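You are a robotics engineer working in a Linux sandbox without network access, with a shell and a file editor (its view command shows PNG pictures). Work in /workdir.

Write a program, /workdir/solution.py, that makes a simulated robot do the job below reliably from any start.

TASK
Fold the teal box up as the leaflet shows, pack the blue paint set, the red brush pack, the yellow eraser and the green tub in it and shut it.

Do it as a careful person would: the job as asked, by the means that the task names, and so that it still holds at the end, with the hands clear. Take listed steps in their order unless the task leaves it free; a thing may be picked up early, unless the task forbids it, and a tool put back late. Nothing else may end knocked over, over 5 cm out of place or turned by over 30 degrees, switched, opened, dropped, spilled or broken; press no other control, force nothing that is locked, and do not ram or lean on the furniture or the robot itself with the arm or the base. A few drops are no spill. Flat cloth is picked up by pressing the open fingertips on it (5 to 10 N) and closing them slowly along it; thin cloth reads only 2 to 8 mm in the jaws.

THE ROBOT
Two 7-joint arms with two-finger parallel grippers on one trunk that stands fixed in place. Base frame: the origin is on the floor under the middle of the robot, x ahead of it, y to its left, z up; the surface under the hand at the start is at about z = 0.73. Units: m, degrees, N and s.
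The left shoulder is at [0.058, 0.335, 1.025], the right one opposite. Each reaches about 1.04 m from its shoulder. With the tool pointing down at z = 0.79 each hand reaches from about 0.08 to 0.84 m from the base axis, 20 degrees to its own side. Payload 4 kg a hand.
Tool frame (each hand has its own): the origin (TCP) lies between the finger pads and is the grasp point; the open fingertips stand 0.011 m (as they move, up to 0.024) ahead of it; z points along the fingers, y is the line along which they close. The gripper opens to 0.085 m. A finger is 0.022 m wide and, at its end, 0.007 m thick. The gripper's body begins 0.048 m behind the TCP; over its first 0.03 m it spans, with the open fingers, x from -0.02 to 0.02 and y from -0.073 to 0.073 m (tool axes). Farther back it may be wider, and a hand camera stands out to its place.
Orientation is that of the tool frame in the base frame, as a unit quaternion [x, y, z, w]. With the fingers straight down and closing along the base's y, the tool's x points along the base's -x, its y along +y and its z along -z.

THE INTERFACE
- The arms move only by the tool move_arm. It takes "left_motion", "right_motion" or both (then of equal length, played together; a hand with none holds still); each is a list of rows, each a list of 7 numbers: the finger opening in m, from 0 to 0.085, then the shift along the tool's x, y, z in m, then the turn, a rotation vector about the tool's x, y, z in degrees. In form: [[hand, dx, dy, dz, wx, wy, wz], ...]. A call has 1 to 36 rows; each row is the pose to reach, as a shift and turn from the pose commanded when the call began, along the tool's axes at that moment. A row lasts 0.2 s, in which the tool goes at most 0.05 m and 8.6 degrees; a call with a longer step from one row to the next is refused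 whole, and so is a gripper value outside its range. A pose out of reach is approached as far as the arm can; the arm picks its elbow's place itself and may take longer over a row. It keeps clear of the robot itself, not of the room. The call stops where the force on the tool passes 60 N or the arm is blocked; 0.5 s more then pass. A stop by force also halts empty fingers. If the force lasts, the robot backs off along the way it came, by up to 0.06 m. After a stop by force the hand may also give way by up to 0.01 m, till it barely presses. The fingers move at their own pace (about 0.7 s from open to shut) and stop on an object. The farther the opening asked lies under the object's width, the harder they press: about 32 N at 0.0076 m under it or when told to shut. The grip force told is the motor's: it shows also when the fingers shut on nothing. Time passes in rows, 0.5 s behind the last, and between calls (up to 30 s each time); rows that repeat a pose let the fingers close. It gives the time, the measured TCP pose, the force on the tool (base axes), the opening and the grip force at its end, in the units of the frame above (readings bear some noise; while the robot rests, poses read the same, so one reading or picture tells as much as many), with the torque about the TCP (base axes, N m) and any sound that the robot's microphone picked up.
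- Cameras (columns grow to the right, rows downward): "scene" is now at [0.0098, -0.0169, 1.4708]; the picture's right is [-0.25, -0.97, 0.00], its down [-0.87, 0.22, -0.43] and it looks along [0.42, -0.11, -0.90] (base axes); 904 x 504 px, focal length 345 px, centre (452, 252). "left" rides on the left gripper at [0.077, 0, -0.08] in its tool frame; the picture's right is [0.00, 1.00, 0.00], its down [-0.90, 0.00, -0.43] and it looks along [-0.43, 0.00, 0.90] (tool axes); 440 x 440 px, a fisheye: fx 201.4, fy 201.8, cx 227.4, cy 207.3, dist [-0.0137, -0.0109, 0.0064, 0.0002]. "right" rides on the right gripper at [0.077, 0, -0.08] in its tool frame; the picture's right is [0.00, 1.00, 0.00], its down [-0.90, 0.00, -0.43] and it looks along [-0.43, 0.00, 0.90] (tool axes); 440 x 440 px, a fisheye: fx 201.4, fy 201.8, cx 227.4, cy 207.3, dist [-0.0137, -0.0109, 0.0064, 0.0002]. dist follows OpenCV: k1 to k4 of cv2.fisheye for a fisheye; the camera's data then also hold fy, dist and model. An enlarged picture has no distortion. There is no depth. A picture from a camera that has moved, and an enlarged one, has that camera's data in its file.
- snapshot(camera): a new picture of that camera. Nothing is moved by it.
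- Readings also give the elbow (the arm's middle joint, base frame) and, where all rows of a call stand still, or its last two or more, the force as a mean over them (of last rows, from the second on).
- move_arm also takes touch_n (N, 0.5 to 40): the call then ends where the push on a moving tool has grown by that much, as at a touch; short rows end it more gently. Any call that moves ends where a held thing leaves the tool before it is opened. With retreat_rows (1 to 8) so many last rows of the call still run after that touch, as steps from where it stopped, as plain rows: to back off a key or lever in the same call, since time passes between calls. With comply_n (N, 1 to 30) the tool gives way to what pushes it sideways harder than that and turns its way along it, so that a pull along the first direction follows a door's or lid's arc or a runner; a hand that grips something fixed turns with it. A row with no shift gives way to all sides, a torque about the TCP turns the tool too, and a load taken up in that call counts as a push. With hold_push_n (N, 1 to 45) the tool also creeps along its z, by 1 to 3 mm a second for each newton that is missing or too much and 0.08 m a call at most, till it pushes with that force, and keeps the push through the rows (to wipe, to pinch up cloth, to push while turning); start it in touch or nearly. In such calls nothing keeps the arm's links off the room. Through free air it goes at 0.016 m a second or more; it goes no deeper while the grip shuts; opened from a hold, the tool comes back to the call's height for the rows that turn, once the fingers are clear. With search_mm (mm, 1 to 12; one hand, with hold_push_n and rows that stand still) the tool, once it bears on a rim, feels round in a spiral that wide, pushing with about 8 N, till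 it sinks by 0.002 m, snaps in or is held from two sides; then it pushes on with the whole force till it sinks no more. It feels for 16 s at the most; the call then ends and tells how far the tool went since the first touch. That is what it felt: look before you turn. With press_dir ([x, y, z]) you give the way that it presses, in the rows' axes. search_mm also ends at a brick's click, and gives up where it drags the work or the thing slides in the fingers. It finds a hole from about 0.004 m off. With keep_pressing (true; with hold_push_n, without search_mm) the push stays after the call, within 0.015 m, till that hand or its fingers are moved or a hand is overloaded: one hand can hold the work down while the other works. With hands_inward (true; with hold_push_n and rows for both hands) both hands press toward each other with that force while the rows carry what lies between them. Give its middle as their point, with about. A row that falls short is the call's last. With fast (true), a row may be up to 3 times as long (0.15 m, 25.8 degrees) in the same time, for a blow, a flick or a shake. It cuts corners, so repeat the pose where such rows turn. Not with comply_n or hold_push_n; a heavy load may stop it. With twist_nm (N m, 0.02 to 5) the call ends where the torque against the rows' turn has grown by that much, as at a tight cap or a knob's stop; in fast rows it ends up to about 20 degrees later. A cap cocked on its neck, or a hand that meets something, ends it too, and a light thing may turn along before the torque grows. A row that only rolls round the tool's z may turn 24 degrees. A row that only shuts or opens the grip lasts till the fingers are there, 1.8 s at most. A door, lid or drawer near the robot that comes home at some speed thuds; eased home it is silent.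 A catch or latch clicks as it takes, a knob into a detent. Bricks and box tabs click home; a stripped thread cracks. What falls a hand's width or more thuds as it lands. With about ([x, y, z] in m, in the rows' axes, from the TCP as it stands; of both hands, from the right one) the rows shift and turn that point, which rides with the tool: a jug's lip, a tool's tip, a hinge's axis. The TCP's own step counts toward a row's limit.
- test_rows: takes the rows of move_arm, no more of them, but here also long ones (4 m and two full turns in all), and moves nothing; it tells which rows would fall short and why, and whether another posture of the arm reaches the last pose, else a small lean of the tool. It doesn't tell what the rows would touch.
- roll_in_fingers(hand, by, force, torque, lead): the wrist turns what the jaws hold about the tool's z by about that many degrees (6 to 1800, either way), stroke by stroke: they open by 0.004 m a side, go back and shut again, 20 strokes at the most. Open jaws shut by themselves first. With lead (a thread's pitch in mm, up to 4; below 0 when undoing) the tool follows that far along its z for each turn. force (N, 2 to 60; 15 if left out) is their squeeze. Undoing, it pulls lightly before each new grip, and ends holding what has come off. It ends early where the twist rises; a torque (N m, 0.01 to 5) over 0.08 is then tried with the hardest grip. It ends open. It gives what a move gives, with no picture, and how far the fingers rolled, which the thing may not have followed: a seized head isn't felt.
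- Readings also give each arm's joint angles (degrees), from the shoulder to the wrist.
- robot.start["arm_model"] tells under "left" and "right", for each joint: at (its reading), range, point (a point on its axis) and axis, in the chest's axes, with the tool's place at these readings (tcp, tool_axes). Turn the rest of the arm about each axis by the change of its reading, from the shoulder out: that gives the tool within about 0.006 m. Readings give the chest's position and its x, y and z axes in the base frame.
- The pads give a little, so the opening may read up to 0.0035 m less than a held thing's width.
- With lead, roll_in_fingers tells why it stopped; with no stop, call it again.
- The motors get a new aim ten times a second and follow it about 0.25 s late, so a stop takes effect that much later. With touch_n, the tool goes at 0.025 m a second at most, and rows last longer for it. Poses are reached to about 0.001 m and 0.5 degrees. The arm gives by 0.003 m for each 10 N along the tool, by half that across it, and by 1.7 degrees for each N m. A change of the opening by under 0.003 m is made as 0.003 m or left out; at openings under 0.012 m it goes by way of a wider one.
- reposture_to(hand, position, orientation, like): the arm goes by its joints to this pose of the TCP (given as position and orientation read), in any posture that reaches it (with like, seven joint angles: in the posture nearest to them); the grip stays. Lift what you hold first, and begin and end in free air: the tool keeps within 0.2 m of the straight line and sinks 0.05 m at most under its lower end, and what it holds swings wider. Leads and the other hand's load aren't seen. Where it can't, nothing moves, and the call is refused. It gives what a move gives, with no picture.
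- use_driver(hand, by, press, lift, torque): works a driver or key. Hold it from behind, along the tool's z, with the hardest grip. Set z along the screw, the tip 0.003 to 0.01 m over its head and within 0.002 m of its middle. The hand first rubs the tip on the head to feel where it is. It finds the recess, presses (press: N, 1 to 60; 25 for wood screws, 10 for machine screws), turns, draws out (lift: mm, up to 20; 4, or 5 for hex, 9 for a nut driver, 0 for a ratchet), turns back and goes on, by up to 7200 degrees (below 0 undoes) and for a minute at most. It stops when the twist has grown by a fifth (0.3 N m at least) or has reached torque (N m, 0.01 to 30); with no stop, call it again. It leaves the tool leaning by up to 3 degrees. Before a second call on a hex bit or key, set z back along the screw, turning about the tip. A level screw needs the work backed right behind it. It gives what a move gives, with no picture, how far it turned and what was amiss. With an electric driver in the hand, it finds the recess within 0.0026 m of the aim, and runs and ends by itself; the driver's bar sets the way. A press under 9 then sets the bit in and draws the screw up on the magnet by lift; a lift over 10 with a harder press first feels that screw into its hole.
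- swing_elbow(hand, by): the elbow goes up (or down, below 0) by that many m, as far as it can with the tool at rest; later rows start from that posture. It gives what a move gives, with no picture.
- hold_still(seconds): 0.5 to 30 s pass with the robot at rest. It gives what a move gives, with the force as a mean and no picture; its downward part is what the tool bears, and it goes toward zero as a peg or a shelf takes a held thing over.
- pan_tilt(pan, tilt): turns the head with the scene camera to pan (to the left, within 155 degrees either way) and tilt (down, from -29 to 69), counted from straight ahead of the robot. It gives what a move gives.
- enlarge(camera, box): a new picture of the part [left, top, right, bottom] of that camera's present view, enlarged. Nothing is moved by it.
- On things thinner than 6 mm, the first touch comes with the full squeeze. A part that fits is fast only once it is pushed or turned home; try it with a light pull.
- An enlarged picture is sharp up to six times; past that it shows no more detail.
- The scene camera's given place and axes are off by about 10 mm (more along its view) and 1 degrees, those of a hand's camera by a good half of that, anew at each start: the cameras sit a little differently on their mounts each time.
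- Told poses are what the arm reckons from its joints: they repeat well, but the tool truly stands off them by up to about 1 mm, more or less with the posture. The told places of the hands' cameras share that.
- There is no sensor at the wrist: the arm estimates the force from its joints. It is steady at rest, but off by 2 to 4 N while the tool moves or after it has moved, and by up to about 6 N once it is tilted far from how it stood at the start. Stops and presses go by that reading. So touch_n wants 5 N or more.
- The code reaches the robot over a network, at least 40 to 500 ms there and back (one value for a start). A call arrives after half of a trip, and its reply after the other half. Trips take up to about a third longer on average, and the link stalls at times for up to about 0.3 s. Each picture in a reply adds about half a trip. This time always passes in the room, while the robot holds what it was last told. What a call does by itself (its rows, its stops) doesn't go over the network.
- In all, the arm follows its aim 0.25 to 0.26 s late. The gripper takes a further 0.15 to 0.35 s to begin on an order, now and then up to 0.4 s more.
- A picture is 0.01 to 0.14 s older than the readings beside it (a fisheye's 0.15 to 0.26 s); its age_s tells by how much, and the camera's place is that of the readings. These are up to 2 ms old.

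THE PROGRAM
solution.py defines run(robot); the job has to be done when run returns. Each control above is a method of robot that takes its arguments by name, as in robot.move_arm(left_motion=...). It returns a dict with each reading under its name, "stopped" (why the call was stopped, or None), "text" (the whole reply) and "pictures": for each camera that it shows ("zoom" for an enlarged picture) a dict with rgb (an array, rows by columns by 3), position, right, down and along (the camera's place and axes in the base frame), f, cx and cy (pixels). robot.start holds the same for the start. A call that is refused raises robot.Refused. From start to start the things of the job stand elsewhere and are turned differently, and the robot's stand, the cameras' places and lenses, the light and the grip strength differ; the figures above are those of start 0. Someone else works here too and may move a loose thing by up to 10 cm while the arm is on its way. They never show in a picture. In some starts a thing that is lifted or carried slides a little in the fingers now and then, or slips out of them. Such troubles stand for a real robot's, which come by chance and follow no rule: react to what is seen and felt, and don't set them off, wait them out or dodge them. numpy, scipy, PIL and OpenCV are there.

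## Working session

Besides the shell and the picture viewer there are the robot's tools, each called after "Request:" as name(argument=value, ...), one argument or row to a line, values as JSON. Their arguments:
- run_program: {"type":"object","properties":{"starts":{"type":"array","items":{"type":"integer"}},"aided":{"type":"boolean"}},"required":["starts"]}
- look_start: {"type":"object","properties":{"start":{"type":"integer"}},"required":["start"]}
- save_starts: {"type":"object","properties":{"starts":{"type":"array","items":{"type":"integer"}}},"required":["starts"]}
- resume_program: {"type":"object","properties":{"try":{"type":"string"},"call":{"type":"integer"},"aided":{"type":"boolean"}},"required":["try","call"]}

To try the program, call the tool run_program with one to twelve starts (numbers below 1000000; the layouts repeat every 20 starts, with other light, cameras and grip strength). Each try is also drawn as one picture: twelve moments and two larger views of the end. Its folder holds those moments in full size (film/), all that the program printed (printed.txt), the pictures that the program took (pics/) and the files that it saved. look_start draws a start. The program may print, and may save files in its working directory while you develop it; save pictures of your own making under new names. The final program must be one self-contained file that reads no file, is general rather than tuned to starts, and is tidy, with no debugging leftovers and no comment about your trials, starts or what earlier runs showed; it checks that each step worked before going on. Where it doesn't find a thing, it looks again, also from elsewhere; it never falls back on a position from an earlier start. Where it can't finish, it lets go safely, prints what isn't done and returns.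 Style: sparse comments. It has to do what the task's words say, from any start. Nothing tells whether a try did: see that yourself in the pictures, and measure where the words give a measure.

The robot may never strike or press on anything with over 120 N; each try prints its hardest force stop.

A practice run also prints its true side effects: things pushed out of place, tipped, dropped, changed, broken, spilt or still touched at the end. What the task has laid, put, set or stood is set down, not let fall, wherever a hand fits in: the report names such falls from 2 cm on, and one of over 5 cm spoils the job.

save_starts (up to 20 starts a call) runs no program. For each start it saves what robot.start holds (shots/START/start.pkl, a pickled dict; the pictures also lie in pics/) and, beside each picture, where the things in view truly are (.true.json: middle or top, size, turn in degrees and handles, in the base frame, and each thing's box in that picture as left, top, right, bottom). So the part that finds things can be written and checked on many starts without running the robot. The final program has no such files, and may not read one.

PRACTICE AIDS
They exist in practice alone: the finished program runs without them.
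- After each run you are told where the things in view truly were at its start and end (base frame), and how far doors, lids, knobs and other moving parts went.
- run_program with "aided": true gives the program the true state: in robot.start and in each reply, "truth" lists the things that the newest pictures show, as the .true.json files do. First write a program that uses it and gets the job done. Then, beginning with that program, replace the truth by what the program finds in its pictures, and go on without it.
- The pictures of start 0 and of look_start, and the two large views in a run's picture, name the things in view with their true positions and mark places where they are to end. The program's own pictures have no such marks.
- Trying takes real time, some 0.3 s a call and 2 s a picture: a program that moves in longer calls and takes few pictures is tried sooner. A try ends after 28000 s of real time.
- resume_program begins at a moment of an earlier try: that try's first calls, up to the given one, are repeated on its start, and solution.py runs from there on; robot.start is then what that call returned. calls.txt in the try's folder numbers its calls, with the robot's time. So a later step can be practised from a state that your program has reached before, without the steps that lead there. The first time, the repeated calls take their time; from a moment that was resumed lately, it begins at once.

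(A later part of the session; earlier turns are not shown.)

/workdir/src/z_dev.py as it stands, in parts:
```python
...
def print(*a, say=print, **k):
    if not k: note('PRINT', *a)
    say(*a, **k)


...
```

```bash
cd /workdir; sed -n 290,320p solution.py; sed -n 520,616p solution.py; sed -n 1178,1419p solution.py
```

```text
class Good:
    """size is (along the fingers' width, between the fingers, height); place and heading are in the box frame."""

    def __init__(self, name, size, place, heading, hues, saturation):
        self.name, self.size, self.place, self.heading = name, size, place, heading
        self.hues, self.saturation, self.round = hues, saturation, size[0] == size[1]

    def postures(self):
        """Its size upright, then as it may lie after a fall."""
        if self.round:
            return [self.size, self.size[::-1]]
        return [self.size] + [s for s in permutations(self.size) if s[0] > s[1] and s[2] != self.size[2] and s[2] < 40]

    def corners(self, size):
        x, y, z = np.array(size) / 2
        ring = [(cosd(a), sind(a)) for a in range(0, 360, 15)]
        if not self.round:
            return np.array(list(product((-x, x), (-y, y), (0, 2 * z))))
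        if size == self.size:
            return np.array([(x * c, y * s, h) for c, s in ring for h in (0, 2 * z)])
        return np.array([(end, y * c, z + z * s) for c, s in ring for end in (-x, x)])


GOODS = (Good('red brush pack', (128, 26, 18), (0, -57), 0, (-12, 18), 0.42),
         Good('blue paint set', (112, 52, 21), (0, -3), 0, (205, 250), 0.33),
         Good('yellow eraser', (34, 44, 18), (-28, 47), 90, (41, 62), 0.62),
         Good('green tub', (36, 36, 37), (29, 47), 90, (85, 146), 0.2))



class Seen:
    """A good as it lies: the middle of its foot, and its size that way up."""

    def __init__(self, at, size, misfit):
        self.at, self.size, self.misfit = at, size, misfit


class Eyes:
    # How near an edge to look (mm), the angles to try, and by how much the fold can have come undone.
    SCANS = {'side': (1.3, np.arange(-4, 125, 1.5), 45), 'front ear': (1.3, np.arange(-40, 130, 1.5), 45),
             'back ear': (1.3, np.arange(-40, 130, 1.5), 45), 'wing': (1.3, np.arange(-8, 125, 1.5), 45),
             'flap': (2, np.arange(-40, 115, 2), 45), 'back': (3, np.arange(-2, 100, 4), 120),
             'lid': (3, np.arange(-4, 100, 2), 120), 'front': (1.5, np.arange(0, 100, 2), 120)}

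    def __init__(self, robot):
        self.robot, self.scene = robot, None
        self.error = {camera: np.zeros(6) for camera in ('scene', *HANDS)}

    def view(self, camera, mount=np.eye(3)):
        return View(self.robot.snapshot(camera=camera)['pictures'][camera], self.error[camera], mount)

    def zoom(self, centre, half):
        """The scene camera's view of half mm to either side of centre."""
        size = np.array(self.scene.teal.shape[::-1])
        half = np.minimum(half * self.scene.pixels_per_mm(centre) * size / size[0], size / 2)
        middle = np.clip(self.scene.project(centre), half, size - half)
        box = [int(v) for v in (*(middle - half), *(middle + half))]
        return View(self.robot.enlarge(camera='scene', box=box)['pictures']['zoom'], self.error['scene'])

    def find_blank(self, z):
        self.scene = self.view('scene')
        guesses = Table(self.scene, z).guesses()
        return max((self.scene.refine(self.scene.search(b, FLAT), FLAT) for b in guesses), key=lambda f: f[1])[0]

    def calibrate(self, box, views):
        """Returns the blank's pose, or None if the views don't agree on it."""
        box, errors, support = calibrate(box, views)
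        if min(support) < 70:
            return None
        self.error = errors
        self.scene.correct(errors['scene'])
        return box

    def find_box(self, box, fold, names):
        """Returns the box's pose and sets the folds named."""
        known = [n for n in PANELS if not any(n in descendants(m) for m in names)]
        for _ in range(3):
            view = self.zoom(box.world([0, -70, 20]), 400)
            near, support = view.refine(box, fold, (), known)
            far, more = view.refine(view.search(box, fold, known), fold, (), known)
            if more > 1.1 * support + 5 and not far.near(box, 4, 2):
                box = far
                continue
            joint = ('back', 'lid') if 'lid' in names else ()
            for group in [joint] * bool(joint) + [(n,) for n in names if n not in joint]:
                offs, angles, undone = zip(*(self.SCANS[n.rstrip('+-')] for n in group))
                view.scan(near, fold, {n: a[a > fold[n] - u] for n, a, u in zip(group, angles, undone)}, offs[0])
            box, support = view.refine(near, fold, names)
            if support > 40:
                return box
        raise Failed('finding the box')

    def find_good(self, good, view, table, expected=None):
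        """Looks for the good on the board, the table, the box's floor or its wall."""
        found = []
        for hull in view.patches(good):
            grey, teal = view.surround(hull)
            for level in (CARD, 53) if teal > 0.3 else (12 * (grey > 0.4),):
                z = table + level / 1000
                o = view.ground((hull.min(0) + hull.max(0)) / 2, z + good.size[2] / 2000, view.eye + view.R[:, 2] * 0.3)
                for size in good.postures()[:1 if level > 12 else None]:
                    for yaw in (0,) if good.round and size == good.size else (0, 45, 90, 135):
                        at, misfit = view.fit(hull, good.corners(size), Frame([*o[:2], z], yaw))
                        away = 0 if expected is None else np.linalg.norm((at.o - expected)[:2])
                        found.append(Seen(at, size, misfit + (size != good.size or level > 12) + 8 * away))
        best = min(found, key=lambda seen: seen.misfit, default=None)
        return best if best and best.misfit < 4 else None

    def find_held(self, good, view, held):
        """Where the good is in the fingers: where it should be, unless it is clearly seen to have slid."""
        fits = [view.fit(hull, good.corners(held.size), held.at) for hull in view.patches(good)]
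        return min([(held.at, 1.0)] + [f for f in fits if f[0].near(held.at, 45)], key=lambda f: f[1])[0]


CAM = {'left': 90, 'right': -90}
OTHER = {'left': 'right', 'right': 'left'}
SIDE = {'left': -1, 'right': 1}
SWIVEL = {'left': 12, 'right': 20}
TABLE_GUESS = 0.73
BACK = np.array([0, -86.6, 1.3])
LID_FOR_WING = {-1: (39, 12), 1: (43, 14)}
# From where each hand's camera looks at the blank to be calibrated: heading, and x and y in mm from the floor's middle.
VIEWPOINTS = {'right': ((-10, -40, -220), (-100, -20, -150), (-100, -20, 20), (-10, -60, -60), (80, -20, -60)),
              'left': ((0, -40, 90), (-90, -20, 110))}
ASIDE = {'left': Pose([0.43, 0.24, 1.04], stance(0), 0.0), 'right': Pose([0.43, -0.42, 1.04], stance(-90), 0.0)}

        self.crease('flap', self.bend_flap, 118, 138, 58, 54)
        self.park('left')

    def clash(self, q):
        """By how many mm the fingers, slightly open at q, overlap the box's walls."""
        x, y, z = ((self.box.world(WALL_TOPS) - q.p) @ q.R).T * 1000
        return max(0, np.min([18 - abs(x), q.w * 500 + 25 - abs(y), 24 - z], 0).max())

    def grips(self, good, seen):
        """The poses that take and set down a good: upright, or leaning along it where the reach asks for that."""
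        w, z = (seen.size[1] - 4) / 1000, max(6, seen.size[2] - 22)
        upright = good.round and seen.size == good.size
        options = []
        for cam, due, lean in product(range(0, 360, 30 if upright else 180), {good.heading, -good.heading}, (0, -14, 14)):
            q = seen.at.tip([0, 0, z], stance(cam, lean, cam), w)
            p = self.box.tip([*good.place, z + CARD], stance(due, lean, due), w)
            heading, outboard = wrap(seen.at.yaw + cam), max(q.backed(0.31).p[1] + 0.05, q.p[1] + 0.1 * q.R[1, 0])
            roll = abs(heading - due - self.box.yaw)
            options.append((sum(strain('left', pose.moved(EZ * 0.09)) for pose in (q, p)) + abs(lean) * 0.3
                            + 3 * max(0, abs(heading) - 125, roll - 125) + 0.02 * roll + 3 * (due > 0)
                            + 500 * max(0, outboard - 0.42) + 5 * self.clash(q), q, p))
        return min(options, key=lambda o: o[0])[1:]

    def stand_by(self):
        c = self.g.cmd['left']
        self.g.go(left=[c.moved(EZ * max(0, self.box.o[2] + 0.11 - c.p[2])), self.box.tip([0, 170, 110], stance(0), c.w)])
        self.g.sync('left')
        self.g.set_elbow('left', SWIVEL['left'])

    def locate(self, good):
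        """Looks for a good with the scene camera, then with the left hand's from several places."""
        z = self.box.o[2]
        for centre in ([0.53, 0.2, z], self.box.o):
            seen = self.eyes.find_good(good, self.eyes.zoom(np.array(centre), 430), z)
            if seen:
                return seen
        for x, y in (self.box.o[:2] + [0, 0.08], (0.5, 0.12), (0.45, 0.28), (0.62, 0.2)):
            self.g.swing('left', Pose([x, y, z + 0.2], stance(0), 0.08), 3)
            seen = self.eyes.find_good(good, self.hand_view('left'), z)
            if seen:
                return seen
        return None

    def inspect(self, good, seen):
        """Looks at a good from right above it, and again where it isn't as expected."""
        sights = []
        for _ in range(3):
            q = self.grips(good, seen)[0]
            self.g.swing('left', q.moved(EZ * 0.09, q.w + 0.022), 3 if q.p[1] > 0.1 else SWIVEL['left'])
            before, seen = seen, self.eyes.find_good(good, self.hand_view('left'), self.box.o[2], q.p)
            if not seen:
                return None
            if good.round and seen.size == good.size:
                seen.at = Frame(seen.at.o, before.at.yaw)
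            if seen.at.near(before.at, 8, 8, 180):
                return seen
            sights.append(seen)
        return min(sights, key=lambda seen: seen.misfit)

    def clear_wall(self):
        """Gets a fallen good away from the front wall: the box pushes off one outside, and is tipped for one inside."""
        self.g.go(left=[self.g.cmd['left'].moved(EZ * 0.05), ASIDE['left']])
        self.look()
        self.lead('right', [on_wall(self.box, y) for y in (-20, 38)]
                  + [on_wall(self.box, 0, 48 - abs(a)) for a in range(-48, 49, 6)])

    def holding(self):
        return self.g.measured('left').w > self.g.cmd['left'].w + 0.0015

    def release(self, wider):
        q = self.g.cmd['left'].moved(w=self.g.cmd['left'].w + wider)
        self.g.go(left=[q] * 3 + [q.moved(EZ * 0.09)], step=0.02)
        self.taken_at = None

    def put_back(self):
        """Sets a good that is still in the fingers down where it was taken."""
        g, q = self.g, self.taken_at
        if q and self.holding():
            g.go(left=q.moved(EZ * 0.065), carrying=True)
            g.go(left=g.cmd['left'].moved(EZ * -0.1), touch_n=8, carrying=True)
            self.release(0.012)
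        self.taken_at = None

    def pick(self, good, seen):
        g, q = self.g, self.grips(good, seen)[0]
        wide = q.w + (0.011 if self.box.near(seen.at, 170) else 0.023)
        if g.go(left=[q.moved(EZ * 0.05, wide), q.moved(w=wide)], step=0.015) and g.lag('left')[2] < 4:
            g.go(left=q)
            if self.holding():
                self.taken_at = q
                return True
        g.go(left=[q.moved(w=wide)] * 3 + [q.moved(EZ * 0.09, wide)])
        return False

    def put(self, good, seen):
        """Carries the held good squarely over the front wall and sets it down; tells whether it got there."""
        g = self.g
        self.look()
        q, p = self.grips(good, seen)
        rise, high = EZ * max(0.01, self.box.o[2] + 0.066 - seen.at.o[2]), p.moved(EZ * 0.0634)
        ahead = self.box.R @ EY * np.clip(self.box.local(seen.at.o)[1] - good.place[1], 0, 150 - good.place[1]) / 1000
        if not g.go(left=[q.moved(rise), high.moved(ahead), high], carrying=True) or not self.holding():
            return False
        self.look()
        p = self.grips(good, seen)[1]
        g.go(left=p.moved(EZ * 0.0634))
        due = Frame(self.box.world([*good.place, 66]), self.box.yaw + good.heading)
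        at = self.eyes.find_held(good, self.hand_view('left'), Seen(due, seen.size, 0))
        slid = due.local(at.o)[0]
        if abs(slid) > 5:
            p = p.moved(due.R[:, 0] * -slid / 1000)
        g.go(left=p.moved(EZ * 0.06), carrying=True)
        g.go(left=p, touch_n=8, carrying=True)
        if g.measured('left').p[2] > p.p[2] + 0.014:
            return False
        self.release(0.009)
        return True

    def in_place(self, good, seen):
        """Whether a good lies on the floor at its place, or behind that."""
        x, y, z = self.box.local(seen.at.o) - [*good.place, 0]
        askew = abs(wrap(seen.at.yaw - self.box.yaw - good.heading, 180)) * (not good.round)
        return abs(x) < 12 and -42 < y < 10 and z < 8 and askew < 12

    def pack_good(self, good):
        """A good that slips is taken up and set down again, even where it fell into its place."""
        seen, fell, cleared = None, False, 0
        for _ in range(8):
            rough = seen or self.locate(good)
            if rough and not fell and self.in_place(good, rough):
                return
            seen, fell = rough and self.inspect(good, rough), False
            if not rough or self.box.near(rough.at, 150) and (not seen or self.clash(self.grips(good, seen)[0])):
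                if cleared == 2:
                    break
                cleared += 1
                self.clear_wall()
            elif seen and self.pick(good, seen):
                fell = not self.put(good, seen)
                seen = not fell and self.eyes.find_good(good, self.hand_view('left'), self.box.o[2], self.g.cmd['left'].p)
                if seen:
                    continue
            self.put_back()
            self.stand_by()
            seen = None
        raise Failed('packing the ' + good.name)

    def pack(self):
        while self.unpacked:
            self.pack_good(self.unpacked[0])
            self.unpacked.pop(0)
            self.stand_by()

    def ease_side(self, s):
        """Tilts a side of the filled box outward a little, so that the lid's wing can't land on its edge."""
        at = lambda z, w, tilt=0: self.box.tip([s * (81.5 + z * sind(tilt)), -5, z], stance(-90, tilt, 90 - 90 * s), w)
        self.g.go(left=[at(110, 0.03), at(36, 0.03)], step=0.02)
        self.g.go(left=at(36, 0.0))
        self.g.go(left=[at(36, 0.0, 3)] * 5 + [at(36, 0.03, 3)] * 4 + [at(110, 0.03)], step=0.02)

    def make_way(self):
        self.recentre(30, 10)
        self.look('side-', 'side+')
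        for s, name in ((-1, 'side-'), (1, 'side+')):
            if self.jammed or self.fold[name] > 90.3:
                self.stand_by()
                self.ease_side(s)
                self.stand_by()

    def shut(self):
        self.look('back', 'lid', 'flap', 'wing-', 'wing+')
        if self.fold['back'] + self.fold['lid'] < 120:
            self.make_way()
        g, box = self.g, self.box
        push = lambda p, lean: box.tip(p, stance(-90, lean, -90), 0, [-11, 0, 0])
        behind = lambda back, lid, s: lid_point(back, lid, s) - ray(back + lid + 90) * 1.3
        front = lambda y, z: box.tip([0, y, z], stance(90, 35, 90), 0.06, [-11, 0, 0])
        tuck = lambda y, z: box.tip([0, y, z], stance(0, 15, 90), 0.06, [0, -30, 0])
        rising = np.linspace(np.minimum(self.lid_folds()[:2], (20, 24)), (35, 30), 5)
        under = [behind(b, a, 163) - EZ * 18 for b, a in rising]
        g.go(left=[front(110, 110), front(100, 38), front(88.5, 38)],
             right=[push([0, -330, 200], 0), push([0, -330, max(10, under[0][2] - 4)], 0)], step=0.02)
        g.go(right=[push(p, 0) for p in under], step=0.015)
        g.go(right=[push(behind(36, 28, 140), 35), push(behind(38, 26, 90), 52), push(behind(42, 22, 15), 52)],
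             step=0.015, deg=5)
        g.go(right=[push(behind(b, 20, 8), lean) for b, lean in ((55, 42), (68, 32), (80, 22), (88, 15))]
             + [push(behind(88, 20, 8) + EY * 5, 15)], step=0.008)
        g.wait(4)
        g.go(right=[push(behind(91, a, s), lean)
                    for a, s, lean in ((25, 40, 15), (35, 45, 15), (45, 48, 15), (55, 55, 20), (66, 72, 30))], step=0.008)
        self.jammed = g.lag('right') @ box.R @ EY < -8
        if self.jammed:
            raise Failed('lowering the lid')
        # One finger lowers the lid while the other's pad guides the flap in behind the front wall.
        g.go(left=[front(130, 60), tuck(170, 110), tuck(110, 135)])
        g.go(left=tuck(100, 97), step=0.008)
        g.go(right=[push([0, -70, 110], 30), push([0, -110, 70], 20), push([0, -105, 30], 20), push([0, -88.5, 30], 20)],
             step=0.02)
        g.go(left=[tuck(y, z) for y, z in ((88, 88), (77, 79), (70, 72), (69, 65), (71, 59))], step=0.005)
        if g.lag('left')[2] > 4:
            raise Failed('tucking the flap in')
        g.go(left=[tuck(y, z) for y, z in ((110, 59), (112, 45), (112, 34))], step=0.006)
        g.wait(3)
        g.go(left=[tuck(115, 100), tuck(220, 150)], right=[push([0, -120, 40], 20), push([0, -220, 150], 10)])
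        g.wait(3)
        self.look('back', 'lid')
        if self.fold['back'] < 80 or self.fold['back'] + self.fold['lid'] < 178:
            raise Failed('shutting the lid')


STEPS = (('find the blank', Job.survey), ('lay it straight', Job.place_blank), ('fold the sides up', Job.fold_sides),
         ('fold the ears in', Job.fold_ears), ('roll the front wall over', Job.fold_front),
         ('raise the back wall', Job.raise_back), ("fold the lid's wings and flap", Job.fold_lid),
         ('pack the goods', Job.pack), ('shut the box', Job.shut))


def succeeds(job, step):
    try:
        step(job)
        return True
    except (Failed, ValueError, job.robot.Refused) as trouble:
        print('Trouble:', trouble)
        return False


def attempt(job, step):
    """Tries a step up to four times, with the hands taken clear after each failure."""
    for _ in range(4):
        if succeeds(job, step):
            return True
        succeeds(job, Job.let_go)
    return False


def run(robot):
    job = Job(robot)
    for i, (_, step) in enumerate(STEPS):
        if not attempt(job, step):
            print('Not done:', '; '.join(name for name, _ in STEPS[i:]))
            return
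    print('The box is folded, packed and shut.')
```

```bash
cd /workdir; cat > tmp/mont113.py <<'E'
import sys,glob,os
from PIL import Image, ImageDraw
d=sys.argv[1]; lo,hi=int(sys.argv[2]),int(sys.argv[3]); out=sys.argv[4]
fs=[f for f in sorted(glob.glob(d+'/pics/*.png')) if lo<=int(os.path.basename(f)[:3])<=hi]
W=320; n=5
im=Image.new('RGB',(W*n,W*((len(fs)+n-1)//n)))
for i,f in enumerate(fs):
    a=Image.open(f).convert('RGB'); a.thumbnail((W,W))
    ImageDraw.Draw(a).text((3,3),os.path.basename(f),fill=(255,255,0))
    im.paste(a,(W*(i%n),W*(i//n)))
im.save(out); print(len(fs))
E
python3 tmp/mont113.py runs/072_start113 360 446 tmp/m113.png
```

```text
29
```

View /workdir/tmp/m113.png

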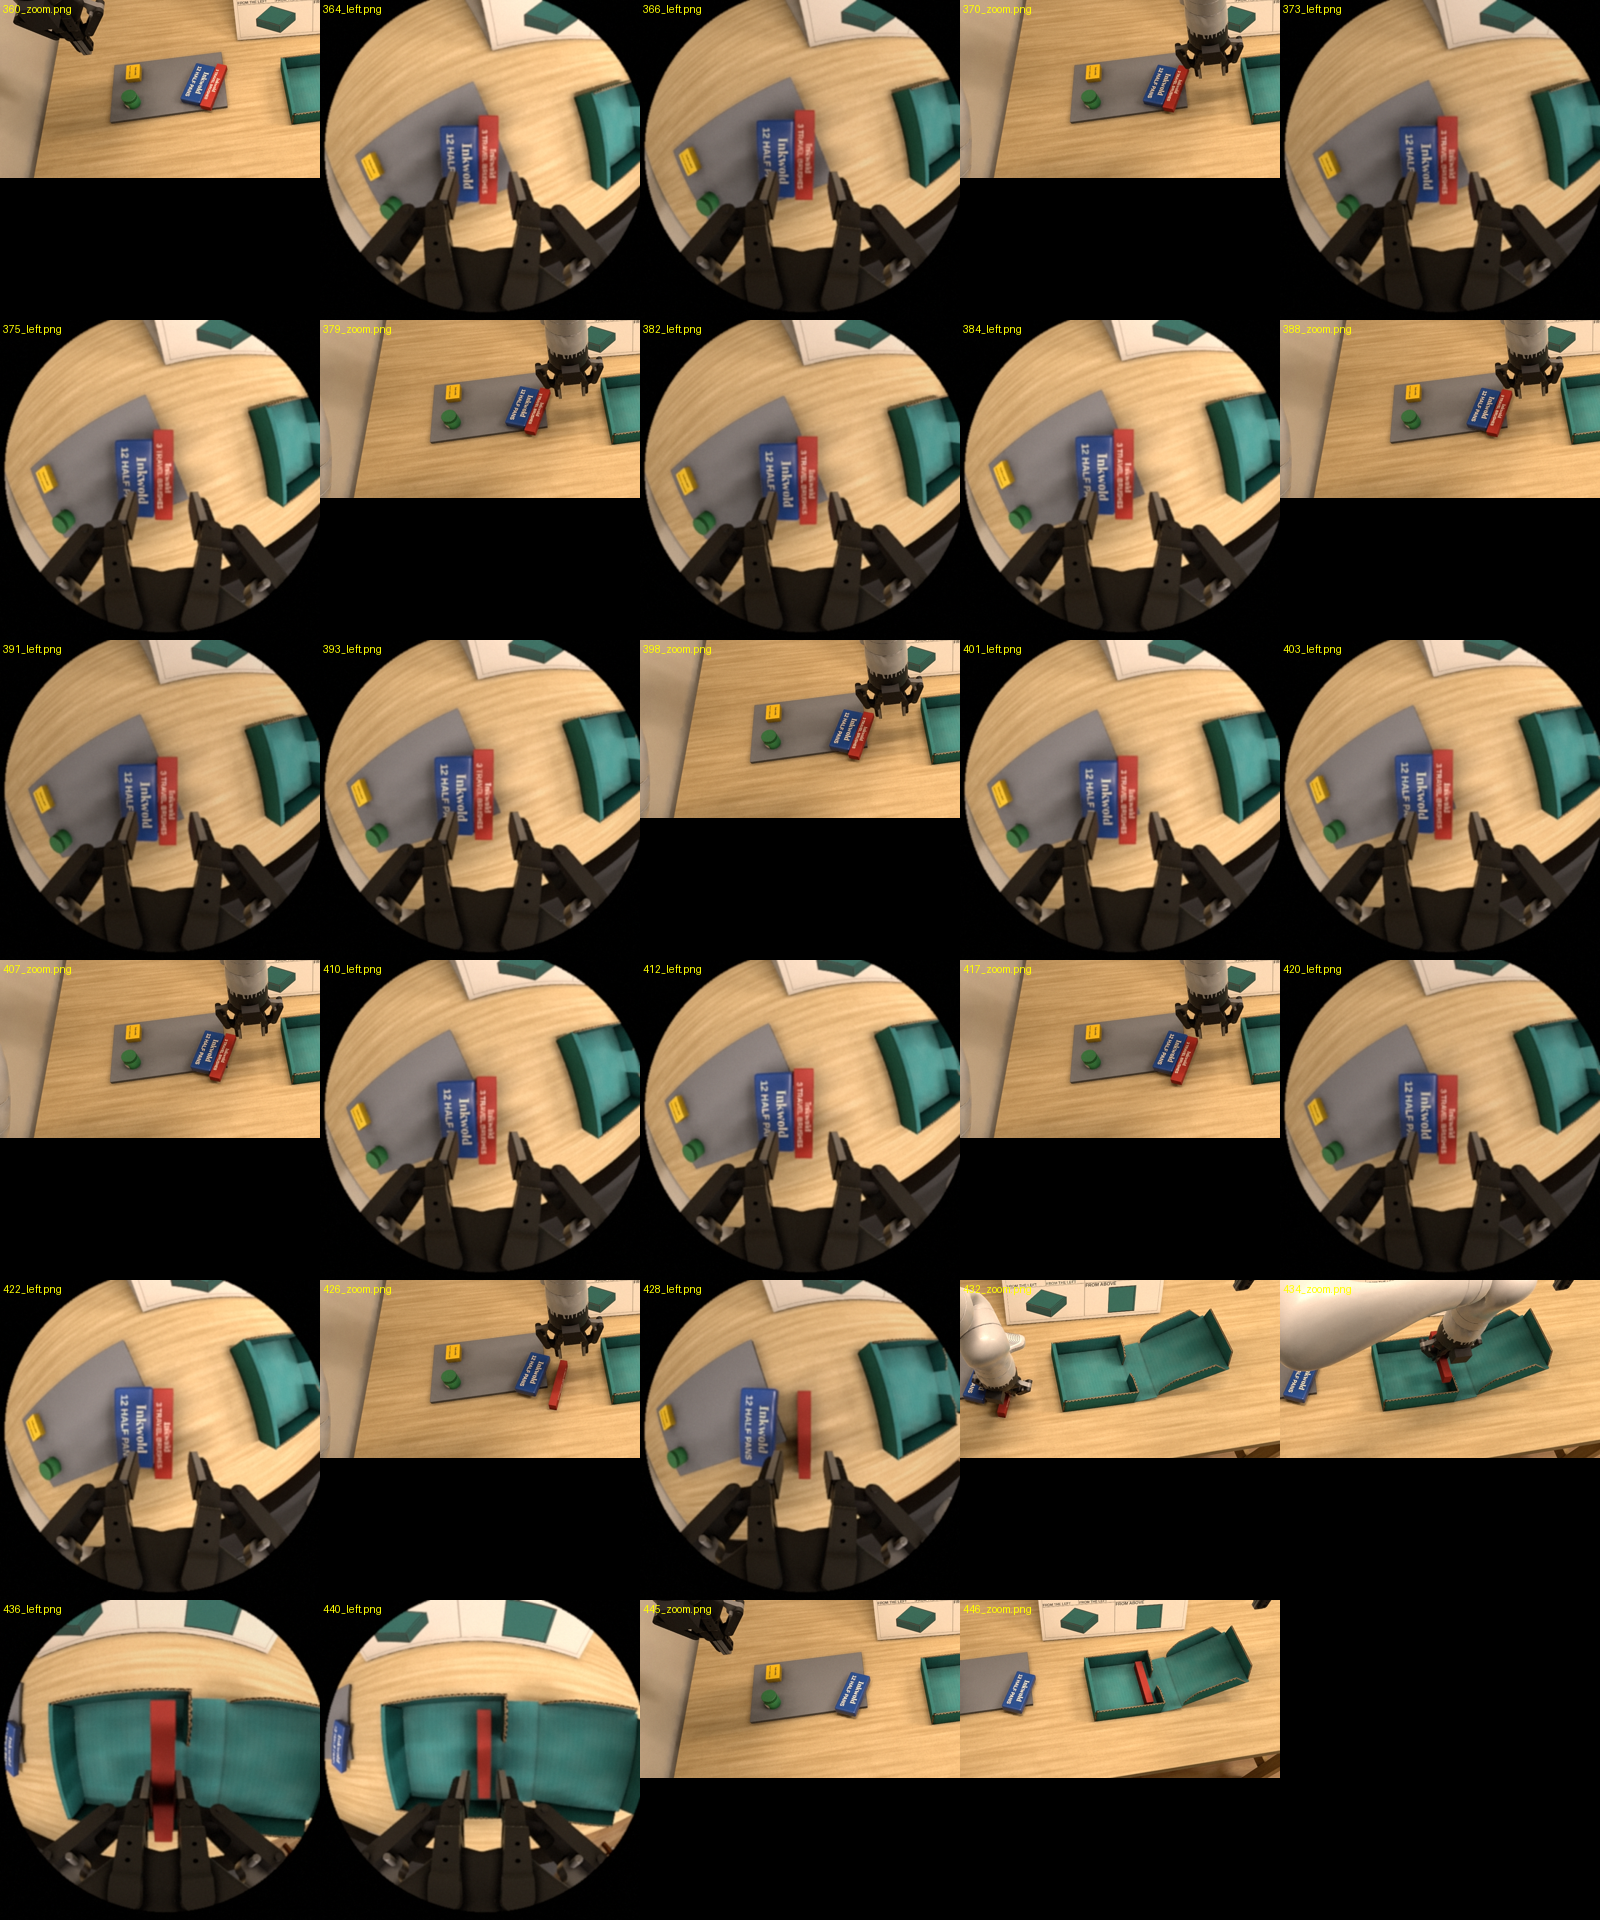

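```bash
cd /workdir; python3 tmp/mont113.py runs/072_start113 292 359 tmp/m113a.png
```

```text
19
```

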